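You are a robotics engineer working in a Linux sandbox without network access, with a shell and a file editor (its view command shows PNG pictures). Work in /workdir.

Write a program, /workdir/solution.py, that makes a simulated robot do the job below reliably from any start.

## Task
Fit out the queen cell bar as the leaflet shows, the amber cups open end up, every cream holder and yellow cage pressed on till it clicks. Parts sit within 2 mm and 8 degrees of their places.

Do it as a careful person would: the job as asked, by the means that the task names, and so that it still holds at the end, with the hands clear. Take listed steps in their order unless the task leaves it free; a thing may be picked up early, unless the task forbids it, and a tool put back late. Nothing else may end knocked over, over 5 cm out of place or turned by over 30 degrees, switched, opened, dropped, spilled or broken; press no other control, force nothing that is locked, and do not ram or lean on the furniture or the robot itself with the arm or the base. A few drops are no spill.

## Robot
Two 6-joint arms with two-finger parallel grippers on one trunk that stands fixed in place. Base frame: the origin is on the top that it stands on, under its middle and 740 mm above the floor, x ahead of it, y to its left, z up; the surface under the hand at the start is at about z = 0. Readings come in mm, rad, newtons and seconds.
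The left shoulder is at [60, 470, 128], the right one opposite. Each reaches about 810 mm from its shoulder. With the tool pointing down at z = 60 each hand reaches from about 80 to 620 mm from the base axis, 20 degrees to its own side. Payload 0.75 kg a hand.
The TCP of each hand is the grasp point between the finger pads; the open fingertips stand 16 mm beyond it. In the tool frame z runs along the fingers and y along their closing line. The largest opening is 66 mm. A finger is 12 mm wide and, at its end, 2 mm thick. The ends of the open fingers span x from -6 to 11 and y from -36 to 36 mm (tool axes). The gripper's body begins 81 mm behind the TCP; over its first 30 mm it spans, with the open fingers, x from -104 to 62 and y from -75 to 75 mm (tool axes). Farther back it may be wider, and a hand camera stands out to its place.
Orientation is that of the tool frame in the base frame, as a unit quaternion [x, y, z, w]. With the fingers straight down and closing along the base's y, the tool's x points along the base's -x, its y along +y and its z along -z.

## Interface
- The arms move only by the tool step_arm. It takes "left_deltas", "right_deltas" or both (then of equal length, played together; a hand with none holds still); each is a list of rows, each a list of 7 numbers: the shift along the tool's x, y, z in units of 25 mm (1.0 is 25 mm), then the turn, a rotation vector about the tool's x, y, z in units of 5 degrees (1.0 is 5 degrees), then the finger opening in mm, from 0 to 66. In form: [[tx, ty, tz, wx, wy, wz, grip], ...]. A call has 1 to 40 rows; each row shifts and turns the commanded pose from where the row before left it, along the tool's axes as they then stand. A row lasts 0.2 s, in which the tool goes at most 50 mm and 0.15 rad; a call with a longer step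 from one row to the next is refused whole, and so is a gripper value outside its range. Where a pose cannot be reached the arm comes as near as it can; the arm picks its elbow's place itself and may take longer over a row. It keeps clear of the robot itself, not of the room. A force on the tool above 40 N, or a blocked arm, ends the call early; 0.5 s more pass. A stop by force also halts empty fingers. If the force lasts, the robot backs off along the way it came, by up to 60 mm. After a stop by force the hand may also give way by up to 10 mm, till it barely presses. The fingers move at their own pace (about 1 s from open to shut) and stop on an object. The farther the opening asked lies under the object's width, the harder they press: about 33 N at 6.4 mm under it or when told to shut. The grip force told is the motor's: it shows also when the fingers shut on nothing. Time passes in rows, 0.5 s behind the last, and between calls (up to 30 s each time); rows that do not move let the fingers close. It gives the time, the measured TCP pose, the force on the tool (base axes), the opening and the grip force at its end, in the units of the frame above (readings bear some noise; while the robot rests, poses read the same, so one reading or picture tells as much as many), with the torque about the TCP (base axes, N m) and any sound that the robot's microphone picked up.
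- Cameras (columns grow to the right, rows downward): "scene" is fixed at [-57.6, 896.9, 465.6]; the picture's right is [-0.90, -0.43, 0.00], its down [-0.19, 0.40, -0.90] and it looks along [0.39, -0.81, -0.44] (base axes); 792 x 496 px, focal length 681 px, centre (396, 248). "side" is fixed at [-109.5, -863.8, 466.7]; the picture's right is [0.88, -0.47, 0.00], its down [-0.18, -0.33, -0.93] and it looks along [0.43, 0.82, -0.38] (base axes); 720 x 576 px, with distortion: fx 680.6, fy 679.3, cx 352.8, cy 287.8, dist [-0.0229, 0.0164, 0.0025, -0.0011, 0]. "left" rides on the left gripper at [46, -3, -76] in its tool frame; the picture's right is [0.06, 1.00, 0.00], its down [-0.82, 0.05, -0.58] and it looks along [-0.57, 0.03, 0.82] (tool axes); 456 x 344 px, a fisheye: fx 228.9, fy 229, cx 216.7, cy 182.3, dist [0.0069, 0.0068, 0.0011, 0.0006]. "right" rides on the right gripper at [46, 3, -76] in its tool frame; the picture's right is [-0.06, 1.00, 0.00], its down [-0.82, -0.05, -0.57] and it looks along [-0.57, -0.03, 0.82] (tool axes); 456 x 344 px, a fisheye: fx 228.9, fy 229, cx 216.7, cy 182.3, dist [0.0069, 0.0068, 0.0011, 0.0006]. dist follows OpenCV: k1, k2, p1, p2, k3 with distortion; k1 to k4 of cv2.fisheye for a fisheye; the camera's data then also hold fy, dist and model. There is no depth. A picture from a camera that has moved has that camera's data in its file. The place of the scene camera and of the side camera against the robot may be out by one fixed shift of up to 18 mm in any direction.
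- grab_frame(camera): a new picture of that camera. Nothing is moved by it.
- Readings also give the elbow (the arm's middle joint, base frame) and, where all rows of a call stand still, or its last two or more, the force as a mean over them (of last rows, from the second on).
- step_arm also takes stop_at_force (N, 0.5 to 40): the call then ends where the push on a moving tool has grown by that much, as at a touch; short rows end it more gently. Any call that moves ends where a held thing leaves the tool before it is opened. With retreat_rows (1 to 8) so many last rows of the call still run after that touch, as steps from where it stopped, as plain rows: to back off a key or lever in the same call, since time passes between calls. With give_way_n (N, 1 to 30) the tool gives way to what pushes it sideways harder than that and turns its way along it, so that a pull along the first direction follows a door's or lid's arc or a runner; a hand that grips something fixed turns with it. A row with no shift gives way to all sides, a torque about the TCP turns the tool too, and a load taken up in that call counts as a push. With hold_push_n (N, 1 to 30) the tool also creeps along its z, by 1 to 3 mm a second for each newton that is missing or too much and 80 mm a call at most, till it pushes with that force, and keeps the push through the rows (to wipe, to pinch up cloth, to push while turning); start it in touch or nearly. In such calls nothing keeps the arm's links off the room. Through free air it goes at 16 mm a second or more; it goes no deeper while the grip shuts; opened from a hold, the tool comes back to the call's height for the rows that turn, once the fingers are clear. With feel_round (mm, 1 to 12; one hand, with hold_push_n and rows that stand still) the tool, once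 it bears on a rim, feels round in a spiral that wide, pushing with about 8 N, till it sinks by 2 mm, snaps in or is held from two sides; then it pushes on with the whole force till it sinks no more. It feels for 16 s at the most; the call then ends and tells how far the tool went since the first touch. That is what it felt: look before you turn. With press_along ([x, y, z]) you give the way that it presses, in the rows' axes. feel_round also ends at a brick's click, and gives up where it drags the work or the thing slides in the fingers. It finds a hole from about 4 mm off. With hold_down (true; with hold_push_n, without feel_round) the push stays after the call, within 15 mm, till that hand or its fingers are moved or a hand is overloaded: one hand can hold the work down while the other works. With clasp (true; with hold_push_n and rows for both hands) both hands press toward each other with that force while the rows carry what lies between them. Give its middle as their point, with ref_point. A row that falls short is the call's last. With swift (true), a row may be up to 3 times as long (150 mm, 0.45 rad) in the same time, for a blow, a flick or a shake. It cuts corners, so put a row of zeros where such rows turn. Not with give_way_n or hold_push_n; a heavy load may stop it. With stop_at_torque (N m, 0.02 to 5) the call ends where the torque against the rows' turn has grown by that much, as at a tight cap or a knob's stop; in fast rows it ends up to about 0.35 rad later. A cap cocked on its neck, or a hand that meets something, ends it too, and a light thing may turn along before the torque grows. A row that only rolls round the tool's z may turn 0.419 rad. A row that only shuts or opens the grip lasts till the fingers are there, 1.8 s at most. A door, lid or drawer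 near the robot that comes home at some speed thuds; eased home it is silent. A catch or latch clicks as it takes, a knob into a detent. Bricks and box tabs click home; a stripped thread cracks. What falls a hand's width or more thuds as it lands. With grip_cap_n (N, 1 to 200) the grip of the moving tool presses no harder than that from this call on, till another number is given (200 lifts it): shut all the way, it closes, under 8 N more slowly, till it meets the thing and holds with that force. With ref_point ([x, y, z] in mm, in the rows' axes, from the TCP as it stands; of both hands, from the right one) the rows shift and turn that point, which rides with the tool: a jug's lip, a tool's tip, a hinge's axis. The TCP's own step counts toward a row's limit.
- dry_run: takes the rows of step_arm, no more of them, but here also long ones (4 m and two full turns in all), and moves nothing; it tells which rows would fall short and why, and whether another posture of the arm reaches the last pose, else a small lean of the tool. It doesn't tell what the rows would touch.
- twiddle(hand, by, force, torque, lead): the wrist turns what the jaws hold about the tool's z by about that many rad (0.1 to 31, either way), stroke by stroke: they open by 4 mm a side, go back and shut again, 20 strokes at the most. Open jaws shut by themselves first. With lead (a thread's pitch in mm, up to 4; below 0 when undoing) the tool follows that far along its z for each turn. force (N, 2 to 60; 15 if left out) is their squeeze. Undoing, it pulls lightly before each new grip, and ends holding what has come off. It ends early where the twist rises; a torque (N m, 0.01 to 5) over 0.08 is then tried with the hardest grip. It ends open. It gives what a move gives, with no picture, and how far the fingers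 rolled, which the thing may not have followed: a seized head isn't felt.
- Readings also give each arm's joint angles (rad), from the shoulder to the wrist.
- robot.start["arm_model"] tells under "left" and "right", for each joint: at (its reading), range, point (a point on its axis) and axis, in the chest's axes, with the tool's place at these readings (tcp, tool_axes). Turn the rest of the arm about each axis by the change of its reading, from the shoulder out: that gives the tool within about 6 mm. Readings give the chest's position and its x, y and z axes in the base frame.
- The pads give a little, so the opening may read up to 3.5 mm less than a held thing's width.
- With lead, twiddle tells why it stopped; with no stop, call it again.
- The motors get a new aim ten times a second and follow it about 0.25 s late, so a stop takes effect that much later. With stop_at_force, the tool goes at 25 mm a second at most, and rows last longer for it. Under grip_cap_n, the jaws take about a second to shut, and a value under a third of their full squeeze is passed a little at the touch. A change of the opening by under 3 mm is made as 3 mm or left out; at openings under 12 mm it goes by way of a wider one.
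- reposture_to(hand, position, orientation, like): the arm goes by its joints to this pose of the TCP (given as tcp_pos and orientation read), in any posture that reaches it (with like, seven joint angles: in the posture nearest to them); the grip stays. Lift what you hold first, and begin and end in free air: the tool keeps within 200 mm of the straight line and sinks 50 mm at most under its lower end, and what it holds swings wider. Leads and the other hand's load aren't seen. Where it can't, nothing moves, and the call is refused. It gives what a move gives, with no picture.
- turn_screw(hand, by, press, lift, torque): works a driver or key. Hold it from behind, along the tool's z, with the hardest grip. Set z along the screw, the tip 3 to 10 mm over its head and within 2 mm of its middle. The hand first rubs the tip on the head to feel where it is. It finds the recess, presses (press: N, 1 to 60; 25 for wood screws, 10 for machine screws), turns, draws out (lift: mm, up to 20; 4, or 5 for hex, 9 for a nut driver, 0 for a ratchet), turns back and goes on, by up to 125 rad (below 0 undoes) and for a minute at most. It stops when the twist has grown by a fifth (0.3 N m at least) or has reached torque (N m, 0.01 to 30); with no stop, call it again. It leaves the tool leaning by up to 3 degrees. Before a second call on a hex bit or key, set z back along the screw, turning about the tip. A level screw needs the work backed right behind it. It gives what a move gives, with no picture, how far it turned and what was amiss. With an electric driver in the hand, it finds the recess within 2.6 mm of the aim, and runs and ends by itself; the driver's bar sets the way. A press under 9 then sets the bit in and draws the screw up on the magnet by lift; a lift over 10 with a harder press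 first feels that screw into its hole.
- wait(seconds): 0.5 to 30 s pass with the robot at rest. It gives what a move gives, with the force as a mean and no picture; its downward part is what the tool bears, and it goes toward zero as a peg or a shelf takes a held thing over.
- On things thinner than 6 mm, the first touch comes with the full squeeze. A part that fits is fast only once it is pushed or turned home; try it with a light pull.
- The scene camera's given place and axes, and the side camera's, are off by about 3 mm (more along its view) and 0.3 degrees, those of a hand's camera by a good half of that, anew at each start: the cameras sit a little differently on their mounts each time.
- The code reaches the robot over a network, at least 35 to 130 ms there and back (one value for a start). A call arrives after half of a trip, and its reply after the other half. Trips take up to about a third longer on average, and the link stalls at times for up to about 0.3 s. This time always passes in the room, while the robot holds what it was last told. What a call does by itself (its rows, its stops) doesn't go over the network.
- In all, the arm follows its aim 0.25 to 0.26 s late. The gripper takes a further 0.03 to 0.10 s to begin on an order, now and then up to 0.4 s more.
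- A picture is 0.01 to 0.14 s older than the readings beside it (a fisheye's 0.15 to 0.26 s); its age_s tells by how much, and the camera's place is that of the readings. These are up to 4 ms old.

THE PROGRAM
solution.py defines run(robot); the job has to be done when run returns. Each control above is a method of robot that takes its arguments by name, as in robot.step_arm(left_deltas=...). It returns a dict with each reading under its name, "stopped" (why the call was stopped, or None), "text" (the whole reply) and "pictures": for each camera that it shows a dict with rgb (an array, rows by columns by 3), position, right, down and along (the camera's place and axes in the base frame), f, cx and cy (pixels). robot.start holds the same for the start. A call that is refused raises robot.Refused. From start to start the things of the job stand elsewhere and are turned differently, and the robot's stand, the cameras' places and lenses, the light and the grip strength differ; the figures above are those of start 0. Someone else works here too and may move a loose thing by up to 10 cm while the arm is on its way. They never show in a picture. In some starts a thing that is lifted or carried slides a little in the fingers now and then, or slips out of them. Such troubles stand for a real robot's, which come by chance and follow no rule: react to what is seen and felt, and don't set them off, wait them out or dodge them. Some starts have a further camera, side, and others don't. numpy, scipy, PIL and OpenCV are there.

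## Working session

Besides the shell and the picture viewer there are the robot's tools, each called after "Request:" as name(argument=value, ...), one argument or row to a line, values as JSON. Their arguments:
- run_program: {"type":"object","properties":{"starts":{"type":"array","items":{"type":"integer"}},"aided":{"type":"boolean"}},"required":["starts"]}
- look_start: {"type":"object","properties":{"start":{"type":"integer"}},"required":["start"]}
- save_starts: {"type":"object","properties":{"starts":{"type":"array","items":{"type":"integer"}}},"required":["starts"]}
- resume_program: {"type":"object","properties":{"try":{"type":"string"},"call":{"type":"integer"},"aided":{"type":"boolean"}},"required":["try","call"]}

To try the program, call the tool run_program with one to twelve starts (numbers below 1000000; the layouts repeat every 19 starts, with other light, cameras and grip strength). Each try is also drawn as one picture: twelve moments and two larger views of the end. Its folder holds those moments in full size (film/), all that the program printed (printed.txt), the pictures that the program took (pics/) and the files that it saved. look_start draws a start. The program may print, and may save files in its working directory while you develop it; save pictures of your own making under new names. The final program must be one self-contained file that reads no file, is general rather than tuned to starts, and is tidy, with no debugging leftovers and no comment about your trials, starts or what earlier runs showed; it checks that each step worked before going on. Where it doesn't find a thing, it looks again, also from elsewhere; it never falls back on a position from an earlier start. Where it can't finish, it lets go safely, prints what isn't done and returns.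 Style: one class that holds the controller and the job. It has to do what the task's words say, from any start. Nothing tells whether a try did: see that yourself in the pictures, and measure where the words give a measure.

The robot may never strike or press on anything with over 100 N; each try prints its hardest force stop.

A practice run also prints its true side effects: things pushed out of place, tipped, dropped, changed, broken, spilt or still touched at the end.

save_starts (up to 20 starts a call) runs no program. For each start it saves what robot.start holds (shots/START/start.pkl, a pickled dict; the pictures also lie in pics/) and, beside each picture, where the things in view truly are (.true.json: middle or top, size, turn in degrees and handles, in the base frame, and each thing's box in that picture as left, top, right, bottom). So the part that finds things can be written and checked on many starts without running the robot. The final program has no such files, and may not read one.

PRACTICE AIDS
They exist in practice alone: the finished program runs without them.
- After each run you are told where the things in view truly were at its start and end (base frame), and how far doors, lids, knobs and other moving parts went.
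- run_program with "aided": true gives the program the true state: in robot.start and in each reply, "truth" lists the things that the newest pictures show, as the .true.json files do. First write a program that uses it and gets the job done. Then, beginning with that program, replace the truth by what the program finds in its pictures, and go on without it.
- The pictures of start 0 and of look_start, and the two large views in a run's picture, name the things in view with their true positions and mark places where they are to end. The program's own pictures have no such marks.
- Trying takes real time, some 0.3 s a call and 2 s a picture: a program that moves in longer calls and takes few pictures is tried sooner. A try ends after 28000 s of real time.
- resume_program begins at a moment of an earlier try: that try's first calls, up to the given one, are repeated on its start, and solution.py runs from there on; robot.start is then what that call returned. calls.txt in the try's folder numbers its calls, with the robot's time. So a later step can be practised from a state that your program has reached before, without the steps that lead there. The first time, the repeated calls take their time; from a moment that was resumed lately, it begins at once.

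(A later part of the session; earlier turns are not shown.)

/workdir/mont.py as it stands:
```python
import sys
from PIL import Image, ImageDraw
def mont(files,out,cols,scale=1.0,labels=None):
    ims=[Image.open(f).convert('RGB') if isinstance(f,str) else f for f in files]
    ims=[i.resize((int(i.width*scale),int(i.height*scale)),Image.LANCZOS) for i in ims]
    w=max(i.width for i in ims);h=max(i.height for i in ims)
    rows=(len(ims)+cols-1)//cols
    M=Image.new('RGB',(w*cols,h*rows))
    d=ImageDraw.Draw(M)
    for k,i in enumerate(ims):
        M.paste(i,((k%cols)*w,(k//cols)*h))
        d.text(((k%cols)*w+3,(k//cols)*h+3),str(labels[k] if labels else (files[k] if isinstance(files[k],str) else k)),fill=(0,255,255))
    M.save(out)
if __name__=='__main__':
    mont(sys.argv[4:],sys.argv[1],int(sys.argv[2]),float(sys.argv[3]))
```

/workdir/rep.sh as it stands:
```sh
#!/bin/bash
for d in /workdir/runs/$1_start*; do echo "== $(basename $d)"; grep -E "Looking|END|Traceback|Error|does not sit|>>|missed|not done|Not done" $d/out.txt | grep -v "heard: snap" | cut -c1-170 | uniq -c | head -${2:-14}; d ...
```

```bash
cd /workdir && cat src/50_parts.py src/60_survey.py src/70_choose.py
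```

```text
    # ------------------------------------------------------------------ measuring a part

    def cut_patch(self, view, kind, centre, margin):
        """The bit of a picture round a place, straightened: likeness to the kind, and lightness, as local contrasts."""
        shape = SHAPES[kind]
        distance, frame = np.linalg.norm(centre - view.eye), frame_of(centre - view.eye)
        count = int((np.hypot(shape.radius, shape.half) + margin) / shape.pixel)
        across = np.moveaxis(np.mgrid[-count:count + 1, -count:count + 1], 0, -1) * shape.pixel
        rays = unit(across @ frame[:, :2].T + distance * frame[:, 2])
        pixels = to_pixels(view.lens, rays @ view.axes)
        tones = sample(view.tones, pixels)
        patch = Record(eye=view.eye, rays=rays, across=across @ frame[:, :2].T, shape=shape,
                       free=self.is_free(view, pixels).astype(np.float32)[..., None],
                       softness=max(distance / view.lens.focal[0] / shape.pixel, 0.8))
        patch.cover = blur(patch.free, shape.scale / shape.pixel)[..., None] + 1e-6
        alike = likeness(kind, tones)
        if kind == "holder":
            # Where the green board borders on wood, a thin seam has the holder's colour.
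            alike = opened(alike, 7)
        patch.seen = self.contrast(patch, np.dstack([alike, tones[..., 0]]))
        patch.seen[..., 1] = 0.4 * np.tanh(patch.seen[..., 1] / 0.4)
        return patch

    @staticmethod
    def contrast(patch, layers):
        return (layers - blur(layers * patch.free, patch.shape.scale / patch.shape.pixel) / patch.cover) * patch.free

    def expected(self, patch, centre, axis):
        layers = render(patch.shape, centre, axis, patch.eye, patch.rays, patch.softness)
        return self.contrast(patch, layers).reshape(-1, layers.shape[-1])

    @staticmethod
    def explain(shape, products, matches):
        """How strong each layer is in the likeness and the lightness, and how much of the picture that explains."""
        strengths, score = [], 0
        for channel, (usual, spread, noise) in enumerate(LAYER_MODELS):
            weight, prior = (shape.pixel / noise) ** 2, spread ** -2.0
            pulled = matches[..., channel] * weight + prior * usual
            strengths.append(pulled @ np.linalg.inv(products * weight + np.diag(prior)))
            score = score + (strengths[-1] * pulled).sum(-1) - prior @ usual ** 2
        return np.stack(strengths, -1), score

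    def seek_part(self, view, kind, centre, axes, reach):
        """For each of these axes, the score and place of the best match within reach of a centre."""
        shape, patch, found = SHAPES[kind], self.cut_patch(view, kind, centre, reach + 3), []
        steps = int(reach / shape.pixel)
        inner = np.s_[steps:len(patch.rays) - steps, steps:len(patch.rays) - steps]
        for axis in axes:
            layers = render(shape, centre, axis, patch.eye, patch.rays[inner], patch.softness)
            layers -= blur(layers, shape.scale / shape.pixel)
            matches = np.array([[cv2.matchTemplate(seen, layer, cv2.TM_CCORR) for seen in cv2.split(patch.seen)]
                                for layer in cv2.split(layers)]).transpose(2, 3, 0, 1)
            scores = self.explain(shape, np.tensordot(layers, layers, [(0, 1)] * 2), matches)[1]
            i, j = np.unravel_index(scores.argmax(), scores.shape)
            middle = len(patch.rays) // 2 - steps
            found.append((scores[i, j], centre + patch.across[middle + i, middle + j], axis))
        return found

    def fit_part(self, views, kind, centre, axis, ways, start=None, rounds=6):
        """Fits a part's pose to pictures. Each row of ways is a shift and a turn by which it may be off, as a spread."""
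        shape, ways = SHAPES[kind], np.array(ways, float)

        def pose_of(x):
            return centre + x @ ways[:, :3], turn(x @ ways[:, 3:]) @ axis

        x = np.zeros(len(ways)) if start is None else start
        patches = [self.cut_patch(view, kind, pose_of(x)[0], 7) for view in views]
        steps = shape.pixel / (np.linalg.norm(ways[:, :3], axis=1) + np.linalg.norm(ways[:, 3:], axis=1) * shape.half)
        noises = np.array([noise for _, _, noise in LAYER_MODELS]) / shape.pixel
        for turn_number in range(rounds):
            normal, slope, scores = np.eye(len(x)), x.copy(), []
            for patch in patches:
                seen, layers = patch.seen.reshape(-1, 2), self.expected(patch, *pose_of(x))
                strengths, score = self.explain(shape, layers.T @ layers, layers.T @ seen)
                changes = np.array([(self.expected(patch, *pose_of(x + step * e)) - layers) @ strengths / noises / step
                                    for step, e in zip(steps * (-1) ** turn_number, np.eye(len(x)))])
                rim = unit(layers[:, -1])[:, None]
                rates = (changes - rim * (changes * rim).sum(1, keepdims=True)).reshape(len(x), -1)
                normal += rates @ rates.T
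                slope += rates @ ((layers @ strengths - seen) / noises).ravel()
                scores.append(score)
            x = x - np.clip(1.4 * np.linalg.solve(normal, slope), -4 * steps, 4 * steps)
        return Record(kind=kind, centre=pose_of(x)[0], axis=pose_of(x)[1], score=sum(scores) - x @ x)

    @staticmethod
    def attitudes(kind):
        """The axes that a part is tried with: upright, upside down, lying every way and, if it is short, tipped."""
        if kind == "cage":
            return [UP, -UP] + [about(UP, azimuth) @ EX for azimuth in range(0, 360, 15)]
        return [UP, -UP] + [about(UP, azimuth) @ about(EY, tilt) @ UP
                            for tilt, step in ((90, 30), (25, 60)) for azimuth in range(0, 360, step)]

    def spot_part(self, view, part):
        """The best match to a part in one picture, put down along the line of sight on whatever lies there."""
        _, centre, axis = max(self.seek_part(view, part.kind, part.centre, self.attitudes(part.kind), 15 + part.doubt),
                              key=lambda match: match[0])
        ray = view.eye + np.linspace(0.5, 1.3, 160)[:, None] * (centre - view.eye)
        grounded = ray[:, 2] < self.levels(ray) + reach_down(part.kind, axis)
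        return Record(kind=part.kind, centre=ray[grounded.argmax()] if grounded.any() else centre, axis=axis)

    def identify(self, views, part):
        """The best fit of a part to several pictures; its lead is that over the best fit that is turned otherwise."""
        axes, guesses = self.attitudes(part.kind), []
        for matches in zip(*(self.seek_part(view, part.kind, part.centre, axes, 9) for view in views)):
            sights = [unit(centre - view.eye) for view, (_, centre, _) in zip(views, matches)]
            flats = [np.eye(3) - np.outer(sight, sight) for sight in sights]
            gaps = sum(flat @ (centre - part.centre) for flat, (_, centre, _) in zip(flats, matches))
            centre = part.centre + np.linalg.solve(sum(flats) + 0.02 * np.eye(3), gaps)
            miss = sum(((flat @ (match[1] - centre)) ** 2).sum() for flat, match in zip(flats, matches))
            guesses.append((sum(match[0] for match in matches) / (1 + miss / 20), centre, matches[0][2]))
        best = sorted(guesses, key=lambda guess: -guess[0])[:3]
        lying = max((guess for guess in guesses if abs(guess[2][2]) < 0.5), key=lambda guess: guess[0])
        tried = {tuple(axis.round(2) + 0): (centre, axis) for _, centre, axis in
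                 [(0, best[0][1], -best[0][2]), guesses[0], lying, *best]}
        fits = sorted((self.fit_part(views, part.kind, centre, axis, loose_ways(axis, 10, 6, 0.3))
                       for centre, axis in tried.values()), key=lambda fit: -fit.score)
        fits[0].lead = fits[0].score - max([fit.score for fit in fits if fit.axis @ fits[0].axis < 0.75] + [0])
        return fits[0]

    def put_to_rest(self, part):
        """Sets a fitted part on what it lies on; its lift is how much higher the arm that saw it finds it."""
        if abs(part.axis[2]) > np.cos(np.radians(12)):
            part.axis = UP * np.sign(part.axis[2])
        foot = part.centre[2] - reach_down(part.kind, part.axis)
        part.lift = min(foot - self.levels(outline_of(part)), key=abs)
        if abs(part.lift) > 6:
            part.lift = 0.0
        part.centre = part.centre - part.lift * UP
        return part

    # ------------------------------------------------------------------ getting to know the table

    def get_ready(self):
        """Learns how each camera sits on its gripper and takes both arms out of the way."""
        for arm in self.arms.values():
            self.reposture(arm, arm.q)
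            self.set_grip(arm, 66)
            arm.finger_fit = self.fit_fingers(self.look(arm))
            if arm.finger_fit:
                arm.calibration[10:] = arm.finger_fit.x
            self.park(arm)

    def overview(self, shift=0.0):
        """Pictures of the whole table from above the height of all that stands on it."""
        views = []
        for arm in self.arms.values():
            self.set_grip(arm, 66)
            for x, y, pitch in OVERVIEW_STOPS:
                place = np.array([x + shift, np.sign(arm.shoulder[1]) * (y + shift), 300.0])
                stance = self.stance(arm, place, tool_axes(0, pitch), self.obstacles(), 66, rise=0, least=5)
                if stance:
                    self.travel(arm, stance.q)
                    views.append(self.look(arm))
        return views

    def plans(self, views, kinds, height, screens=()):
        """The table from above: its likeness to each kind, as the nearest pictures show it past the screens."""
        points = np.dstack([PLAN_GRID, np.full(PLAN_GRID.shape[:2], height)])
        totals, weights = 0, 0.02
        for view in views:
            pixels = self.project(view, points)
            seen = self.is_free(view, pixels)
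            if len(screens):
                seen[seen] = ~hidden(points[seen], view.eye, screens)
            weight = seen * (400 / np.linalg.norm(points - view.eye, axis=-1)) ** 6
            totals = totals + weight * np.array([sample(likeness(kind, view.tones), pixels) for kind in kinds])
            weights = weights + weight
        return (totals / weights * self.table).astype(np.float32)

    def seek_table(self, views):
        """Marks the cells of the plan that lie on the table."""
        wood = ndimage.binary_opening(self.plans(views, ["table"], 0)[0] > 0.5, iterations=3)
        regions = ndimage.label(wood)[0]
        if wood.mean() > 0.2:
            cells = np.argwhere(regions == np.bincount(regions[wood]).argmax())[:, ::-1].astype(np.int32)
            self.table = cv2.fillConvexPoly(np.zeros_like(self.table), cv2.convexHull(cells), 1.0)

    def seek_jig(self, views):
        """The jig's rough place and turn from the picture that shows it best, or None."""
        score, place, yaw = max((best_match(self.plans([view], ["jig"], PLATE_TOP - 5)[0], jig_pattern, 165,
                                            np.arange(-88, 90, 4)) for view in views), key=lambda match: match[0])
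        return np.r_[place[:2], np.radians(yaw)] if score > 0.33 else None

    def seek_fixtures(self, views, margin):
        """Puts boxes round the leaflet, the wall behind it and the two boards."""
        score, foot, yaw = best_match(self.plans(views, ["white"], 0)[0], leaflet_pattern, 245, np.arange(-45, 46))
        if score > 0.3:
            axes = about(UP, yaw) @ about(EY, LEAFLET_LEAN)
            self.fixtures["white"] = [box(foot + axes @ [50, 0, 160], axes, np.array([56, LEAFLET_HALF + 8, 165]) + margin),
                                      box([foot[0] + 330, 0, 0], np.eye(3), [100, 1000, 1000])]
        for kind, half in BOARDS.items():
            plan = self.plans(views, [kind], 2 * half[2], self.jig_boxes(JIG_BOXES[:1], 5))[0]
            found = best_match(plan, functools.partial(slab_pattern, *half[:2], 12), 140, np.arange(-90, 90, 2))
            if found[0] > 0.3:
                self.fixtures[kind] = [box(found[1] + half[2] * UP, about(UP, found[2]), np.array(half) + [margin, margin, 0])]

    def seek_parts(self, views):
        """All that looks like a loose part; what does not lie on the table or the green board is less likely."""
        stacks = [block for socket in self.sockets for block in self.stack_blocks(socket)[1:]]
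        screens = self.robot_boxes() + self.fixtures.get("white", []) + self.jig_boxes(stacks, 4)
        plans = self.plans(views, ("far holder", "far cup", "cage", "table", "green"), 10, screens)
        setting = 0.3 + 0.7 * ramp(blur(np.minimum(plans[2:].sum(0), 1), 20 / PLAN_CELL), 0.3, 0.65)
        parts = []
        for (kind, shape), plan in zip(SHAPES.items(), plans):
            long = shape.half > 2 * shape.radius
            half = np.array([shape.half if long else shape.radius, shape.radius])
            scores, yaws = match_plan(plan, functools.partial(slab_pattern, *half, 9), shape.half + 22,
                                      np.arange(0, 180, 10) if long else [0])
            scores *= np.maximum(setting, 0.8 * long)
            for _ in range(12):
                cell = np.unravel_index(scores.argmax(), scores.shape)
                if scores[cell] < 0.03:
                    break
                axes = about(UP, yaws[cell])
                parts.append(likely_part(kind, np.r_[PLAN_GRID[cell], 10], axes @ EX if long else UP, scores[cell]))
                scores[(np.abs((PLAN_GRID - PLAN_GRID[cell]) @ axes[:2, :2]) < half * 1.4 + 4).all(-1)] = 0
        return parts

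    def sight_jig(self, view, spread=(4, 0.02), search=8):
        """Fits the jig in a picture and lets the calibration learn from it."""
        fit = self.fit_jig(view, self.jig, spread, search)
        if fit:
            self.note_jig(fit)
            self.place_view(view)
        return fit

    def calibrate_arm(self, arm):
        """Looks at the jig from postures as unlike as may be, so that the arm's errors show."""
        seen = []
        for attempt in range(16):
            if attempt in (0, 3):
                stances = [stance for socket in self.sockets[::3] for stance in
                           self.vantages([arm], self.seat(socket), (160, 220, 300) if attempt else (230, 320), (-45, -25, 0, 25))]
            if len(seen) == 11 or not stances:
                break
            novelty = [min([np.linalg.norm((stance.q - q) * [2, 2, 2, 1, 1.5, 0.6]) for q in seen] + [0.8 if attempt < 3 else 2])
                       - 0.2 * stance.cost - stance.distance / 200 for stance in stances]
            stance = stances.pop(int(np.argmax(novelty)))
            self.travel(arm, stance.q)
            view = self.look(arm)
            if self.sight_jig(view, (15, 0.1), 26) if len(seen) < 3 else self.sight_jig(view):
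                seen.append(view.q)
        return len(seen) >= 4

    # ------------------------------------------------------------------ choosing a move

    @staticmethod
    def holds(part, axes, pitch):
        """Places of the tool at which the fingertips lie beside a part, the best first."""
        shape, sine = SHAPES[part.kind], np.sin(np.radians(pitch))
        if abs(part.axis[2]) > 0.7:
            tip = FINGERTIP - TIP_HALF_WIDTH * sine * EX
            return [part.centre + along * part.axis * np.sign(part.axis[2]) - axes @ tip for along in shape.holds[0]]
        return [part.centre + along * part.axis + (TIP_HALF_WIDTH * abs(sine) - depth) * UP - axes @ FINGERTIP
                for depth in (min(shape.radius - 1.2, 9), shape.radius * 0.4) for along in shape.holds[1]]

    def grasps(self, part, arms):
        """The ways to take hold of a part: for each arm and each attitude of the part in the hand, the best."""
        shape, boxes, best = SHAPES[part.kind], self.obstacles(part), {}
        top = part.centre[2] + reach_down(part.kind, part.axis)
        for arm, heading, pitch in itertools.product(arms, bearing(part.axis) + HEADINGS, PITCHES):
            axes = tool_axes(heading, pitch)
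            skew = abs(axes[:, 1] @ part.axis)
            if skew > (0.45 if abs(part.axis[2]) > 0.7 else 0.1):
                continue
            for (rank, place), room in itertools.product(enumerate(self.holds(part, axes, pitch)), (16, 9)):
                grasp = self.stance(arm, place, axes, boxes, shape.width + room, top - (place + axes @ FINGERTIP)[2] + 22)
                if grasp:
                    grasp.opening, grasp.held = shape.width + room, self.as_held(part, place, axes)
                    grasp.cost += 0.7 * rank + 0.3 * (16 - room) + 0.03 * abs(pitch) + 10 * skew + arm.parked
                    key = arm.hand, round(lean_of(grasp.held) / 8)
                    best[key] = min(best.get(key, grasp), grasp, key=lambda each: each.cost)
                    break
        return list(best.values())

    @staticmethod
    def as_held(part, place, axes):
        """A part's pose in the frame of a tool whose fingers have shut on it."""
        return Record(kind=part.kind, centre=(part.centre - place) @ axes * [1, 0, 1], axis=unit(part.axis @ axes * [1, 0, 1]))

    @staticmethod
    def as_set_down(held, place, axes):
        """Where a part comes to rest when a tool in this pose lets it go just over the table."""
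        axis = axes @ held.axis
        axis = unit(axis * ([0, 0, 1] if abs(axis[2]) > 0.7 else [1, 1, 0]))
        centre = np.r_[(place + axes @ held.centre)[:2], reach_down(held.kind, axis)]
        return likely_part(held.kind, centre, axis, 1.0, doubt=4.0, known=True)

    @staticmethod
    def setting_pose(held, target, heading, tilt, on_socket):
        """The tool's pose that brings a held part, at this tilt, to its seat or just over a spot on the table."""
        axes = tool_axes(heading, lean_of(held) - tilt)
        place = target - axes @ held.centre
        if not on_socket:
            tips = FINGERTIP + np.outer((-1, 1), TIP_HALF_WIDTH * EX)
            place[2] = target[2] + max(0.7 - (outline_of(held) @ axes[2]).min(), 2.0 - (tips @ axes[2]).min())
        return place, axes

    def landing(self, arm, held, target, tilt, boxes, socket=None):
        """The best posture in which to put a held part on a socket or a spot; or None."""
        shape, found = SHAPES[held.kind], []
        opening = shape.width + (13 if socket else 18)
        rise = APPROACH if socket else max(APPROACH, shape.half + 15)
        for heading in HEADINGS:
            stance = self.stance(arm, *self.setting_pose(held, target, heading, tilt, bool(socket)), boxes, opening, rise)
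            if stance:
                stance.target, stance.heading, stance.tilt, stance.socket, stance.opening = target, heading, tilt, socket, opening
                if socket:
                    stance.cost += 2 * abs(np.sin(np.radians(heading) - self.jig[2]))
                else:
                    stance.cost += self.regrasp_cost(self.as_set_down(held, stance.place, stance.axes), boxes)
                found.append(stance)
        return min(found, key=lambda stance: stance.cost, default=None)

    def regrasp_cost(self, part, boxes):
        """The cost of the grasp that a part asks for next: from above if it stands, aslant if it lies."""
        for heading, pitch in ((0, 0), (60, 0), (-60, 0)) if part.axis[2] else ((bearing(part.axis), 35),):
            axes = tool_axes(heading, pitch)
            place, opening = self.holds(part, axes, pitch)[0], SHAPES[part.kind].width + 16
            stances = [self.stance(arm, place, axes, boxes, opening) for arm in self.arms.values()]
            if any(stances):
                return min(stance.cost for stance in stances if stance)
        return 15.0

    def socket_landing(self, arm, held, sockets):
        landings = [self.landing(arm, held, self.seat(socket, held.kind), 0, self.obstacles(socket), socket) for socket in sockets]
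        return min(filter(None, landings), key=lambda landing: landing.cost, default=None)

    def spots(self, part, sockets):
        """Free spots on the table, each with a cost for the way there and for the way on to a socket."""
        shape, boxes = SHAPES[part.kind], self.obstacles(part)
        upright = Record(kind=part.kind, centre=FINGERTIP + shape.holds[0][0] * UP, axis=-UP)
        fitters = [arm for arm in self.arms.values() if self.socket_landing(arm, upright, sockets)] or self.arms.values()
        points = np.insert(PLAN_GRID[::9, ::9][ndimage.minimum_filter(self.table, 41)[::9, ::9] > 0], 2, 0.0, axis=1)
        rooms = np.minimum(distances(points + 10 * UP, boxes), distances(points + 90 * UP, boxes) - 60)
        found = []
        for point, room in zip(points, rooms):
            if room > 30 and point[0] > 100:
                strains = [12 + np.linalg.norm(point - arm.shoulder) / 100 if q is None else min(self.strain(arm, q), 17)
                           for arm in fitters for q in [self.solve(arm, point + 80 * UP, tool_axes(0, 0))]]
                way = np.linalg.norm(point - part.centre) + 0.5 * np.linalg.norm(point[:2] - self.jig[:2])
                found.append(Record(point=point, cost=min(strains) + way / 120 + max(60 - room, 0) / 15))
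        return sorted(found, key=lambda spot: spot.cost)

    def spot_landing(self, arm, held, tilt, spots, boxes):
        found = []
        for spot in [spot for spot in spots if np.linalg.norm(spot.point - arm.shoulder) < 720][:70]:
            landing = self.landing(arm, held, spot.point, tilt, boxes)
            if landing:
                landing.cost += spot.cost
                found.append(landing)
            if len(found) == 6:
                break
        return min(found, key=lambda landing: landing.cost, default=None)

    def choose_move(self, part, sockets, arms):
        """A grasp and a landing: on a socket if that can be, else on the table, so that the part is nearer to it."""
        options, slant = [], SHAPES[part.kind].slant
        stands_true = part.axis[2] == 1 and part.centre[2] - SHAPES[part.kind].half < 25
        for grasp in self.grasps(part, arms):
            lean = lean_of(grasp.held)
            if abs(lean) < 17:
                options.append((grasp.cost + 1.5 * abs(lean) + 25 * (not stands_true), grasp, None))
            for (rest, detour), aslant in itertools.product(((0, 12), (90, 28), (-90, 28), (180, 45)), {-slant, 0, slant}):
                if PITCH_LIMITS[0] <= wrap(lean - rest - aslant) <= PITCH_LIMITS[1]:
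                    options.append((grasp.cost + detour + 0.15 * abs(aslant), grasp, rest + aslant))
        best, spots = (np.inf, None, None), None
        for cost, grasp, tilt in sorted(options, key=lambda option: option[0]):
            if cost + (0 if tilt is None else 2) > best[0]:
                continue
            if tilt is None:
                landing = self.socket_landing(grasp.arm, grasp.held, sockets)
            else:
                spots = self.spots(part, sockets) if spots is None else spots
                landing = self.spot_landing(grasp.arm, grasp.held, tilt, spots, self.obstacles(part))
            if landing and cost + landing.cost < best[0]:
                best = (cost + landing.cost, grasp, landing)
        if best[1] is None:
            raise Setback(f"no way was found to move a {part.kind}")
        return best[1:]
```

```bash
cd /workdir && cat src/80_handle.py src/90_job.py
```

```text
    # ------------------------------------------------------------------ handling a part

    def examine(self, part, arms):
        """Measures a part from close by: from above, then aslant till it is plain which way it lies."""
        shape, views, fit = SHAPES[part.kind], [], part
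        fitted = [self.seat(socket, part.kind) + rim_points(UP, shape.radius, shape.half)
                  for socket in self.sockets if part.kind in socket.stack and apart(self.seat(socket), part.centre) < 80]

        def cost(stance):
            if not views:
                return stance.cost + 0.05 * stance.distance + 0.02 * abs(stance.pitch) + stance.arm.parked
            spread = min(angle_between(stance.sight, fit.centre - view.eye) for view in views)
            return (stance.cost + 0.05 * stance.distance + 0.3 * abs(spread - 42)
                    - 12 * abs(stance.sight[:2] @ fit.axis[:2])
                    + 30 * hidden(fit.centre[None], fit.centre - stance.sight * stance.distance, screens)[0])

        screens = self.obstacles(part)
        screens = screens[[distances(part.centre[None], each[None])[0] > 3 for each in screens]]
        for _ in range(5):
            stances = self.vantages(arms, fit.centre, (150, 180, 230), (-15, -30, -45, 25) if views else (0, -20, 15, -40))
            if not stances:
                raise Setback(f"a {part.kind} cannot be looked at")
            stance = min(stances, key=cost)
            arms, stance.arm.grip = [stance.arm], 66.0
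            self.travel(stance.arm, stance.q)
            views.append(self.without(self.look(stance.arm), fitted))
            if len(views) == 1:
                fit = self.spot_part(views[0], part)
                continue
            fit = self.identify(views, fit)
            if fit.score < 0 or (fit.score > shape.least and fit.lead > 40 + 0.04 * fit.score):
                break
        if fit.score < shape.least:
            self.parts = [each for each in self.parts if each is not part]
            raise Setback(f"no {part.kind} is where one seemed to be")
        self.put_to_rest(fit)
        vars(fit).update(promise=1.0, doubt=1.0, known=True, seen_by=arms[0])
        body = box(fit.centre, frame_of(fit.axis), [shape.radius, shape.radius, shape.half])[None]
        others = [each for each in self.parts if distances(each.centre[None], body)[0] > 4]
        if len(others) == len(self.parts) or part.doubt > 10:
            others = [each for each in others if each is not part]
        self.parts = others + [fit]
        return fit

    def refit(self, view, kind, centre, axis, ways, slides=((0, 0, 0),)):
        """Fits a part anew in one picture; it may have shifted a little, or slid, since it was measured."""
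        matches = [(*self.seek_part(view, kind, centre + slide, [axis], 6)[0], slide) for slide in np.array(slides)]
        _, match, _, slide = max(matches, key=lambda match: match[0] - match[3] @ match[3] / 4)
        sight, shifts = unit(centre - view.eye), np.array(ways)[:, :3]
        rates = shifts @ (np.eye(3) - 0.8 * np.outer(sight, sight))
        amounts = np.linalg.solve(rates @ rates.T + 0.25 * np.eye(len(ways)), rates @ (match - centre - 0.8 * sight * (sight @ slide)))
        starts = [amounts, None] if np.linalg.norm(match - centre) > 2 else [amounts]
        return max((self.fit_part([view], kind, centre, axis, ways, start) for start in starts), key=lambda fit: fit.score)

    def holds_something(self, arm):
        return arm.grip == 0 and self.opening(arm) > 4

    def measure_held(self, arm, held, across, along, swing):
        """Finds how the part sits in the fingers, given how far (mm, rad) it may be from an earlier estimate."""
        view, shape = self.look(arm), SHAPES[held.kind]
        if not self.holds_something(arm):
            raise Setback(f"the {held.kind} slipped out of the fingers")
        place, axes = self.pose(arm, view.q)
        x, y, z = axes.T
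        lever = axes @ (held.centre - FINGERTIP + 5 * UP)
        ways = [[*x * across, 0, 0, 0], [*y * 0.5, 0, 0, 0], [*z * along, 0, 0, 0], [*np.cross(y, lever) * swing, *y * swing]]
        guess = held.kind, place + axes @ held.centre, axes @ held.axis
        slides = np.outer(np.arange(-2, 3) * shape.half / 6, z)
        fit = self.refit(view, *guess, ways, slides)
        self.note("swing", arm, angle_between(fit.axis, guess[2]), fit)
        if angle_between(fit.axis, guess[2]) < shape.vague:
            fit = self.refit(view, *guess, ways[:3], slides)
        if fit.score > 0:
            arm.held = Record(kind=held.kind, centre=(fit.centre - place) @ axes, axis=fit.axis @ axes)
        self.note("held", arm, held, fit)
        return view

    def lower(self, arm, place, axes, gap, tip=FINGERTIP):
        """Lines the tool up some way over a pose, then goes straight down to it. Tells how far off it stays."""
        self.glide(arm, place + gap * UP, axes)
        self.settle(arm, place + gap * UP, axes, tip, 0.7, 2.0, tries=6)
        self.glide(arm, place + UP, axes, step=5)
        error = self.settle(arm, place, axes, tip, 1.0, 0.8, tries=3)
        self.note("lower", arm, error, None)
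        return np.linalg.norm(error)

    def rise(self, arm, height):
        """Takes the tool straight up, or up and inward where the arm is too short for that."""
        place, axes = self.pose(arm)
        goals = (place + height * UP + drift * unit((arm.shoulder - place) * [1, 1, 0]) for drift in (0, 10, 25, 50))
        self.glide(arm, next((goal for goal in goals if self.solve(arm, goal, axes) is not None), place))

    def pick(self, part, grasp):
        """Takes hold of a part, after a last look at it from between the fingers."""
        arm, shape = grasp.arm, SHAPES[part.kind]
        arm.grip = grasp.opening
        self.travel(arm, grasp.above)
        ways = [[4, 0, 0, 0, 0, 0], [0, 4, 0, 0, 0, 0], [0, 0, 0, 0, 0, 0.1]]
        fit = self.refit(self.look(arm), part.kind, part.centre + part.lift * UP, part.axis, ways)
        self.note("pregrasp", arm, part, fit)
        if fit.score < 10:
            part.known = False
            raise Setback(f"the {part.kind} is no longer there")
        swing = about(UP, bearing(fit.axis) - bearing(part.axis) if abs(part.axis[2]) < 0.7 else 0)
        if self.lower(arm, fit.centre + swing @ (grasp.place - part.centre), swing @ grasp.axes, grasp.rise - 16) > 5:
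            raise self.snag(arm, grasp.q, f"the fingers cannot get down to the {part.kind}")
        held = self.as_held(fit, *self.pose(arm))
        self.set_grip(arm, 0, grip_cap_n=shape.squeeze)
        if abs(self.opening(arm) - shape.width) > 3.5:
            self.release(arm, grasp.opening, grasp.rise)
            raise self.snag(arm, grasp.q, f"the fingers did not get the {part.kind}")
        self.parts = [each for each in self.parts if each is not part]
        arm.held = held
        self.rise(arm, grasp.rise)
        self.measure_held(arm, held, 2.5, 1.0, 0.05)

    def release(self, arm, opening, height):
        self.set_grip(arm, opening)
        arm.held = None
        self.rise(arm, height)

    def set_down(self, arm, landing, lift):
        """Puts the held part on a spot of the table."""
        self.travel(arm, landing.above)
        self.measure_held(arm, arm.held, 1.5, 1.5, 0.08)
        place, axes = self.setting_pose(arm.held, landing.target + lift * UP, landing.heading, landing.tilt, False)
        self.lower(arm, place, axes, 8)
        self.parts.append(self.as_set_down(arm.held, *self.pose(arm)))
        self.note("down", arm, arm.held, self.parts[-1])
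        self.release(arm, landing.opening, landing.rise)

    def seat_as_seen(self, view, socket, kind):
        """Where a part belongs on a socket, as the picture shows it to the arm that took it."""
        place, axes = self.pose(view.arm, view.q)
        clear = self.without(view, [place + outline_of(view.arm.held) @ axes.T] if view.arm.held else [])
        fit = self.fit_jig(clear, self.jig, (2.0, 0.01), 5)
        self.note("jig", view.arm, view, fit)
        if fit is None:
            return self.seat(socket, kind)
        return view.eye + view.axes @ fit.axes.T @ ([0, socket.y, PLATE_TOP + SHAPES[kind].seat] - fit.eye)

    def line_up(self, arm, landing, held):
        """Brings the held part just over its socket, by sight. Gives the pose that seats it, and the part's foot."""
        shape = SHAPES[held.kind]
        for attempt in range(5):
            view = self.measure_held(arm, held, 0.7, 3.0, 0.05)
            seat = self.seat_as_seen(view, landing.socket, held.kind)
            place, axes = self.setting_pose(arm.held, seat, landing.heading, 0, True)
            foot = arm.held.centre - shape.half * arm.held.axis
            here, here_axes = self.pose(arm)
            gap = here + here_axes @ foot - place - axes @ foot
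            self.note("gap", arm, seat, gap)
            if np.linalg.norm(gap[:2]) < 0.6 and gap[2] < shape.entry + 6 and attempt:
                break
            self.glide(arm, place + (shape.entry + 3.5) * UP, axes, step=5)
            self.settle(arm, place + (shape.entry + 3.5) * UP, axes, foot)
        return place, axes, foot

    def press(self, arm, place, axes, foot):
        """Pushes straight down, harder step by step, till the part clicks."""
        bias, goal, clicks = arm.bias.copy(), place + axes @ foot, self.clicks
        for push in range(0, HARDEST_PUSH + 1, 3):
            clicked = self.clicks > clicks
            here, here_axes, points, joint_axes = self.chain(arm, arm.q + self.joint_errors(arm, arm.q))
            point = here + here_axes @ foot
            q = self.solve(arm, np.r_[goal[:2], point[2] - 1] - axes @ foot, axes)
            if q is None or point[2] < goal[2] - 4 or self.reply[f"{arm.hand}_ft_force"][2] > 31:
                break
            lead = JOINT_YIELD * (np.cross(joint_axes, point - points) @ UP) * -push / 1000
            play = 0.7 * self.slack(arm, q) * np.clip((q - arm.q) / 1e-3, -1, 1)
            self.send(arm, [q + self.sag(arm, q) + bias + lead + play], rest=2)
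            self.note("press", arm, push, self.pose(arm)[0] + self.pose(arm)[1] @ foot - goal)
            if clicked:
                break

    def insert(self, arm, place, axes, foot):
        """Takes the held part down into its seat, then the load off. Tells whether it is home: clicked, but for a cup."""
        self.glide(arm, place + 7.5 * UP, axes, step=2)
        self.settle(arm, place + 7 * UP, axes, foot, 0.5, 1.5, tries=4)
        self.note("press", arm, -1, self.pose(arm)[0] + self.pose(arm)[1] @ foot - place - axes @ foot)
        clicks, bias = self.clicks, arm.bias.copy()
        if arm.held.kind == "cup":
            self.glide(arm, place, axes, step=2)
            error = self.settle(arm, place, axes, foot, 1.5, 1.2, tries=2)
            self.note("press", arm, 0, -error)
            home = error[2] > -3
        else:
            with contextlib.suppress(Setback):
                self.press(arm, place, axes, foot)
            home = self.clicks > clicks
        self.send(arm, [arm.q + self.sag(arm, arm.q) + bias], rest=1)
        arm.bias = bias
        return home

    def sits(self, view, socket, kind):
        """Tells whether a picture shows a part of this kind upright on a socket."""
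        shape, seat = SHAPES[kind], self.seat_as_seen(view, socket, kind)
        ways = np.r_[np.eye(6)[:3], [[*np.cross(way, UP) * 0.3 * shape.half, *way * 0.3] for way in (EX, EY)]]
        fit = self.refit(view, kind, seat, UP, ways)
        sits = fit.score > 0 and angle_between(fit.axis, UP) < 12 and apart(fit.centre, seat) < 4
        self.note("sits", view.arm, sits, (seat, fit))
        return sits

    def confirm(self, socket, view=None):
        """Looks whether the top part of a socket sits right; if not, it counts as a loose part again."""
        kind = socket.stack[-1]
        if view and self.sits(view, socket, kind):
            return
        stances = self.vantages(self.arms.values(), self.seat(socket, kind), (140, 170, 220), (0, -20, 15))
        for _ in range(1 if view else 2):
            if not stances:
                return
            stance = min(stances, key=lambda stance: stance.cost + 0.05 * stance.distance + 3 * stance.arm.parked)
            self.travel(stance.arm, stance.q)
            if self.sits(self.look(stance.arm), socket, kind):
                return
            stances = [each for each in stances if angle_between(each.sight, stance.sight) > 15]
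        print(f"A {kind} does not sit right; it is taken up again.")
        socket.stack.pop()
        self.parts.append(likely_part(kind, self.seat(socket, kind), UP, 2.0, known=True))

    def put_on(self, arm, landing):
        """Fits the held part on its socket."""
        kind = arm.held.kind
        self.travel(arm, landing.above)
        if not self.insert(arm, *self.line_up(arm, landing, arm.held)):
            raise self.snag(arm, landing.q, f"a {kind} does not go home")
        landing.socket.stack.append(kind)
        self.release(arm, landing.opening, APPROACH + SHAPES[kind].half / 2)
        self.confirm(landing.socket, self.look(arm))
        self.note("seated", arm, landing.socket, kind)

    # ------------------------------------------------------------------ the job

    def open_sockets(self, kind):
        return [socket for socket in self.sockets if len(socket.stack) == KINDS.index(kind)]

    def worth(self, part):
        """A part's promise, halved for each setback at its place."""
        return part.promise / 2 ** sum(miss.kind == part.kind and apart(miss.centre, part.centre) < 20 for miss in self.misses)

    def survey(self, views, margin=2.0, guesses=()):
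        """Finds anew what stands on the table: of each kind, as many parts as are still loose."""
        for view in views:
            self.place_view(view)
        self.seek_fixtures(views, margin)
        known = [part for part in self.parts if part.known]
        found = [part for part in self.seek_parts(views) if not any(
            each.kind == part.kind and apart(each.centre, part.centre) < 8 + min(each.centre[2], 34) for each in known)]
        self.parts = []
        for part in sorted([*known, *found, *guesses], key=lambda part: -self.worth(part) - part.known):
            if sum(each.kind == part.kind for each in self.parts) < sum(part.kind not in socket.stack for socket in self.sockets):
                self.parts.append(part)

    def prepare(self, shift):
        """Finds the jig and calibrates both arms on it."""
        self.get_ready()
        views = self.overview(shift)
        self.jig, self.jig_sightings = self.seek_jig(views), []
        if self.jig is None:
            raise Setback("the jig was not found")
        self.seek_table(views)
        self.survey(views, margin=15.0)
        for arm in reversed(self.arms.values()):
            if not self.calibrate_arm(arm):
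                raise Setback(f"the {arm.hand} arm could not be calibrated")
        self.calibrated = True

    def take_stock(self, kind, shift):
        """Checks the cups that stand open, and looks for the loose parts; some may hide on the jig."""
        for socket in self.open_sockets("cage"):
            self.confirm(socket)
        origin, axes = self.jig_frame(self.jig)
        self.survey(self.overview(shift), guesses=[likely_part(kind, origin + axes @ [0, y, PLATE_TOP], UP, 0.06, doubt=25.0)
                                                   for y in range(-125, 126, 50)])

    def move_one(self, part):
        """Takes a part to a socket, or to a spot from which it can get there."""
        arms, sockets = list(self.arms.values()), self.open_sockets(part.kind)
        part = self.examine(part, arms)
        for socket in sockets:
            if part.kind == "cup" and part.axis[2] == 1 and np.linalg.norm(part.centre - self.seat(socket, "cup")) < 5 \
                    and not any(miss.kind == "cup" and apart(miss.centre, part.centre) < 5 for miss in self.misses):
                self.misses.append(self.parts.pop())
                socket.stack.append(part.kind)
                return self.confirm(socket)
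        grasp, landing = self.choose_move(part, sockets, arms)
        if grasp.arm is not part.seen_by:
            part = self.examine(part, [grasp.arm])
            grasp, landing = self.choose_move(part, sockets, [grasp.arm])
        self.note("move", grasp.arm, part, (grasp, landing))
        self.pick(part, grasp)
        if landing.socket:
            return self.put_on(grasp.arm, landing)
        return self.set_down(grasp.arm, landing, part.lift if apart(landing.target, part.centre) < 150 else 0.0)

    def put_aside(self, arm):
        """Sets the held part down on the table, standing or lying as is easiest."""
        part, boxes = self.as_set_down(arm.held, *self.pose(arm)), self.obstacles()
        spots = self.spots(part, self.sockets)
        for tilt in sorted((0, 90, -90, 180), key=lambda tilt: abs(wrap(lean_of(arm.held) - tilt + 10))):
            landing = self.spot_landing(arm, arm.held, tilt, spots, boxes)
            if landing:
                return self.set_down(arm, landing, 0.0)
        raise Setback(f"no spot was found for the {part.kind}")

    def recover(self):
        """Frees the hands after a setback. A part that has left the fingers is looked for under them."""
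        for arm in self.arms.values():
            if arm.parked:
                continue
            if arm.held and not self.holds_something(arm):
                place, axes = self.pose(arm)
                below = (place + axes @ arm.held.centre) * [1, 1, 0]
                if distances(below[None], np.array(self.jig_boxes(JIG_BOXES)))[0] < 10:
                    self.parts.append(likely_part(arm.held.kind, below + (PLATE_TOP + 12) * UP, UP, 2.0, doubt=25.0, known=True))
                arm.held = None
            if not arm.held:
                self.set_grip(arm, max(self.opening(arm), 30))
            if self.pose(arm)[0][2] < 150:
                with contextlib.suppress(Setback):
                    self.rise(arm, 45)
            self.reposture(arm, arm.q)
            if arm.held:
                self.put_aside(arm)

    def work(self):
        """Fits all holders, then all cups, then all cages, looking over the table anew for each kind and after a setback."""
        surveyed, setbacks = None, 0
        for _ in range(MOST_ROUNDS):
            kind, part = next(filter(self.open_sockets, KINDS), None), None
            if kind is None:
                return
            try:
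                shift = OVERVIEW_SHIFTS[setbacks % len(OVERVIEW_SHIFTS)]
                if setbacks:
                    self.recover()
                if not self.calibrated:
                    self.prepare(shift)
                elif surveyed != kind:
                    self.take_stock(kind, shift)
                    surveyed = kind
                else:
                    part = max((part for part in self.parts if part.kind == kind), key=self.worth, default=None)
                    if part is None:
                        raise Setback(f"no {kind} is to be seen")
                    self.move_one(part)
                    setbacks = 0
            except (Setback, self.robot.Refused) as setback:
                print(f"Looking again: {setback}.")
                surveyed, setbacks = None, setbacks + 1
                self.misses += [part] if part else []

    def finish(self):
        """Lets go of what is held, takes the hands clear and tells what is not done."""
        for step in [self.recover] * 3 * any(arm.held or arm.grip == 0 for arm in self.arms.values()) + [
                functools.partial(self.park, arm) for arm in self.arms.values()]:
            with contextlib.suppress(Setback, self.robot.Refused):
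                step()
        for kind in KINDS:
            missing = sum(kind not in socket.stack for socket in self.sockets)
            if missing:
                print(f"Not done: {missing} of the {kind}s could not be fitted.")


def run(robot):
    job = QueenCellBar(robot)
    try:
        job.work()
    finally:
        job.finish()
```

```bash
cd /workdir && cat t29.py; cat devlib.py; cat slim.py; ls runs | tail -30; du -sh runs; df -h /workdir | tail -1
```

```text
from devlib import *
M=load(); import functools
runs=sorted(r[5:] for r in glob.glob('runs/02[4-9]_start*')+glob.glob('runs/0[3-9]?_start*') if os.path.exists(r+'/log.pkl'))
seen=set(); ims=[]; lab=[]
def groups(L):
    G=[];cur=[]
    for i,e in enumerate(L['views']):
        if e['tag']=='overview': cur.append(i)
        elif cur: G.append(cur); cur=[]
    return G
for run in runs[::-1]:
    st=run.split('start')[1]
    if st in seen: continue
    seen.add(st)
    L=pickle.load(open(f'runs/{run}/log.pkl','rb')); G=groups(L)
    if len(G)<2: continue
    J,V,L=replay(M,run,list(range(12))+G[0]+G[1][:10]); out=[]
    cal={h:a.calibration.copy() for h,a in J.arms.items()}
    for a in J.arms.values(): a.calibration[:10]=0
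    J.seek_table([J.place_view(V[i]) for i in G[0]])
    for h,a in J.arms.items(): a.calibration=cal[h]
    views=[V[i] for i in G[1][:10]]
    for k,n in (('brown','peg board'),('green','green parts board')):
        half=M.BOARDS[k]; T=[t for e in L['views'][:G[1][-1]+1] for t in e['truth'] if t['name']==n][-1]
        b,t=J.plans(views,[k,'table'],2*half[2],J.jig_boxes(M.JIG_BOXES[:1],5))
        near=np.linalg.norm(M.PLAN_GRID-T['centre'][:2],axis=-1)
        for plan in (b,b-t):
            s,_=M.match_plan(plan,functools.partial(M.slab_pattern,*half[:2],12),140,np.arange(-90,90,4))
            out.append('%s %.2f/%.2f'%(k[0],s[near<20].max(),s[near>130].max()))
        if k=='brown': ims.append(Image.fromarray((np.dstack([b,t*.7,J.table*.3])[::-1,::-1]*255).astype(np.uint8))); lab.append(run)
    print(run,' | '.join(out))
mont(ims,'v/a.png',4,.8,lab)
import pickle, glob, sys, time, os, numpy as np
np.set_printoptions(precision=2,suppress=True,linewidth=200)
def source(): return ''.join(open(f).read() for f in sorted(glob.glob('/workdir/src/*.py')))
def load():
    open('/workdir/built.py','w').write(source())
    import importlib,built; return importlib.reload(built)
class Fake:
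    def __init__(s,start): s.start=start
from types import SimpleNamespace as Record
from PIL import Image, ImageDraw
from mont import mont
def replay(M,run,only=None):
    L=pickle.load(open(f'/workdir/runs/{run}/log.pkl','rb'))
    if int(run[:3])<=21: M.LINK_FLEX=np.array([0.0, 0.5, 2.5, 4.0, 4.0, 0.0]) * 1e-3
    J=M.QueenCellBar(Fake(L['start']))
    for h,a in J.arms.items():
        if h in L['lens']: a.lens=Record(**L['lens'][h])
        a.calibration=L['cal'][h].copy(); a.finger_fit=Record(x=a.calibration[10:].copy(),information=np.diag([25,25,25,1e7,1e7,1e7]))
    J.jig=L['jig']
    V=[]
    for i,e in enumerate(L['views']):
        if only is not None and i not in only: V.append(None); continue
        a=J.arms[e['hand']]
        v=Record(arm=a,lens=a.lens,q=e['q'],image=e['image'].astype(np.float32),opening=e['opening'],e=e)
        V.append(J.place_view(v)); v.tones=J.tones(v)
    return J,V,L
def pil(v): return Image.fromarray(np.clip(v.image,0,255).astype(np.uint8))
def from_pics(M,run,only,cals=None):
    """views rebuilt from a run's pics (uncalibrated)"""
    import json
    start=pickle.load(open('/workdir/shots/0/start.pkl','rb'))
    J=M.QueenCellBar(Fake(start))
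    fs=sorted(glob.glob(f'/workdir/runs/{run}/pics/*.png'),key=lambda f:int(os.path.basename(f).split('_')[0]))
    fs=[f for f in fs if not os.path.basename(f).startswith('000') and ('left' in f or 'right' in f)]
    V={}
    for i in sorted(set(only)|set(range(14))):
        f=fs[i]; d=json.load(open(f[:-3]+'json')); a=J.arms['left' if 'left' in f else 'right']
        d['rgb']=np.asarray(Image.open(f).convert('RGB'))
        axes=M.nearest_rotation(np.array([d['right'],d['down'],d['along']]).T)
        if a.lens is None:
            J.make_view(a,{**start['pictures'][a.hand],**{k:d[k] for k in ('f','fy','cx','cy','dist','rgb')}}); a.table_tones=[]
        ha=axes@a.lens.axes.T; a.q=J.posture(a,np.array(d['position'])-ha@a.lens.place,ha)
        J.reply={**J.reply,a.hand+'_opening':66.0}
        V[i]=J.make_view(a,d)
    return J,V
import pickle,glob,sys,os
for f in sorted(glob.glob('runs/02[4-9]*/log.pkl')):
    try: L=pickle.load(open(f,'rb'))
    except Exception as e: print(f,'bad'); os.remove(f); continue
    if L['snaps']: L['snaps']={}; pickle.dump(L,open(f,'wb'))
    print(f,len(L['views']),end='; ')
023_start0
024_start1
024_start2
024_start3
024_start5
025_start10
025_start11
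025_start12
025_start13
025_start14
025_start15
025_start4
025_start5
025_start6
025_start7
025_start8
025_start9
026_start0
026_start10
026_start11
026_start12
026_start14
026_start15
026_start16
026_start17
026_start18
026_start2
026_start3
026_start9
027_start15
5.8G	runs
/dev/vda        252G  7.6G   74G  10% /
```

```bash
cd /workdir && ./rep.sh 026 20
```

```text
== 026_start0
      1 Looking again: the cup is no longer there.
      1 A cup does not sit right; it is taken up again.
      1 END calls 1346 views 241 t 2028 real 2802 cpu 239 [3, 3, 3, 3]
== 026_start10
      2 Looking again: the holder is no longer there.
      1 A cup does not sit right; it is taken up again.
      1 END calls 1452 views 279 t 2318 real 3085 cpu 281 [3, 3, 3, 3]
== 026_start11
      1 END calls 1165 views 210 t 1894 real 2667 cpu 230 [3, 3, 3, 3]
== 026_start12
      1 Looking again: the holder is no longer there.
      2 Looking again: no holder is where one seemed to be.
      1 Looking again: the holder is no longer there.
      9 Looking again: no holder is where one seemed to be.
      1 Traceback (most recent call last):
      1     if s.nsurv>14: raise RuntimeError('too many surveys')
      1 RuntimeError: too many surveys
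      1 END calls 916 views 231 t 1599 real 1257 cpu 166 [0, 1, 1, 1]
== 026_start14
      1 END calls 1295 views 247 t 2284 real 3008 cpu 280 [3, 3, 3, 3]
== 026_start15
      1 Looking again: the fingers cannot get down to the cage.
      1 END calls 1408 views 259 t 2452 real 3137 cpu 307 [3, 3, 3, 3]
== 026_start16
      1 Looking again: the holder is no longer there.
      1 A cup does not sit right; it is taken up again.
      1 Looking again: a cup does not go home.
== 026_start17
      2 Looking again: no cup is where one seemed to be.
      1 Looking again: no clear way was found.
      1 END calls 1460 views 273 t 2393 real 3090 cpu 284 [3, 3, 3, 3]
== 026_start18
      1 Looking again: no holder is where one seemed to be.
      3 Looking again: no clear way was found.
      1 END calls 1324 views 261 t 2354 real 3029 cpu 288 [3, 3, 3, 3]
== 026_start2
      1 Looking again: no holder is where one seemed to be.
      2 Looking again: no cup is where one seemed to be.
      1 END calls 1329 views 264 t 2297 real 2977 cpu 274 [3, 3, 3, 3]
== 026_start3
      1 END calls 1272 views 228 t 2077 real 2909 cpu 273 [3, 3, 3, 3]
== 026_start9
      1 Looking again: no cup is where one seemed to be.
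      1 Looking again: no cage is where one seemed to be.
      1 Looking again: no clear way was found.
      1 END calls 1557 views 295 t 2776 real 3335 cpu 342 [3, 3, 3, 3]
```

```bash
cd /workdir && for s in 9 17 18; do echo == $s; grep -B7 "no clear way" runs/026_start$s/out.txt | cut -c1-260; done
```

```text
== 9
   press -1:0.9,1.1,8.1/-1 0:0.3,0.5,8.6/1 3:0.3,-0.5,7.8/1 6:-0.6,-0.5,5.0/1 9:-0.2,-1.0,2.3/4 12:-0.5,-0.9,1.7/15 15:-0.5,-0.7,1.7/15 18:-0.2,-0.6,0.7/18! 21:-0.1,-0.2,0.6/24
[1078 v221] sits True [-0.8 -0.1  1.7] t3 sc 997 T[150 -75  79] t0 d[ 6.5  4.3 -0.3]
[1078 v221] SEATED cage -25.0 T[150 -75  79] t0 d[5.9 3.8 0. ]

# [1078 v221] t=1892 cage [ 336. -495.   10.] 0.51
[1084 v223] ident right [ 334.3 -496.4   14.4] tilt 90 az -167 sc 3693 lead 776 T[ 322 -503   12] t90 d[12.3  6.6  2.4]
[1084 v223] move right lift 2.8 h-167 p-25 op37 c3.3 lean -65 -> [ 318. -480.] h120 tilt 0 c3.7
Looking again: no clear way was found.
== 17
[1204 v228] SEATED cage -75.0 T[ 200 -175   79] t0 d[5.7 3.3 0. ]

# [1204 v228] t=1924 cage [ 138. -297.   10.] 0.50
[1211 v230] ident right [ 136.6 -296.6   12.1] tilt 90 az 86 sc 3292 lead 935 T[ 132 -300   12] t90 d[4.6 3.4 0.1]
[1211 v230] move right lift 0.3 h-94 p-0 op37 c2.1 lean 90 -> [ 102. -291.] h-20 tilt 90 c4.6
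[1214 v231] pregrasp shift [-0.3 -0.3  0. ] sc 1809 T[ 132 -300   12] t90 d[4.3 3.1 0.1]
[1224 v232] held [-5.5 -0.4  7.8] d [ 0.1 -0.4  0.5] lean 89.8/89.8 op 21.5 sc 1142 sw0/1142 T[ 131 -301   53] t90 d[ 4.3  2.3 -0.8] lw[ 0.1 -0.1  0.7]
Looking again: no clear way was found.
== 18
   press -1:-0.1,0.2,7.2/-1 0:1.5,2.7,2.0/9
[591 v124] sits True [ 0.6 -0.4  0.7] t10 sc 267 T[ 250 -125   52] t0 d[-1.4 -0.7 -0.9]
[591 v124] SEATED cup -75.0 T[ 250 -125   52] t0 d[-1.5 -0.7 -0.5]

# [591 v124] t=1025 cup [213. 441.  10.] 0.24
[599 v126] ident left [212.1 442.3   7.5] tilt 2 az 120 sc 416 lead 260 T[210 442   7] t0 d[2.1 0.3 0.5]
[599 v126] move left lift 1.0 h0 p-0 op27 c0.7 lean 0 -> S75 h-180 tilt 0 c0.7
Looking again: no clear way was found.
[606 v127] sits True [-0.9 -0.1  0.2] t4 sc 307 T[ 250 -125   52] t0 d[-1.8 -0.4  0.2]
[640 v137] survey ['white', 'green', 'brown'] cu212,442(1.00) ca207,-237(0.56) ca444,-399(0.50) ca438,-309(0.50) ca276,-519(0.30) cu237,204(0.19) cu171,270(0.15)

# [642 v137] t=1125 cup [212.1 442.3   6.5] 1.00
[649 v139] ident left [212.1 441.9   7.7] tilt 6 az -23 sc 521 lead 157 T[210 442   7] t0 d[ 2.1 -0.1  0.7]
[649 v139] move left lift 1.2 h0 p-0 op27 c8.7 lean 0 -> S75 h-180 tilt 0 c0.7
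Looking again: no clear way was found.
[655 v140] sits True [-0.6 -0.3 -0.3] t4 sc 278 T[ 250 -125   52] t0 d[-1.7 -0.6 -0.1]
[689 v150] survey ['white', 'green', 'brown'] cu212,441(1.00) ca207,-237(0.55) ca438,-309(0.52) ca444,-399(0.35) ca276,-519(0.31) cu171,270(0.22) cu237,204(0.21)

# [691 v150] t=1220 cup [212.1 441.9   6.5] 1.00
[698 v152] ident left [212.3 442.1   7.9] tilt 5 az -36 sc 523 lead 151 T[210 442   7] t0 d[2.3 0.1 0.9]
[698 v152] move left lift 1.4 h0 p-0 op27 c16.7 lean 0 -> S75 h-180 tilt 0 c0.7
Looking again: no clear way was found.
```

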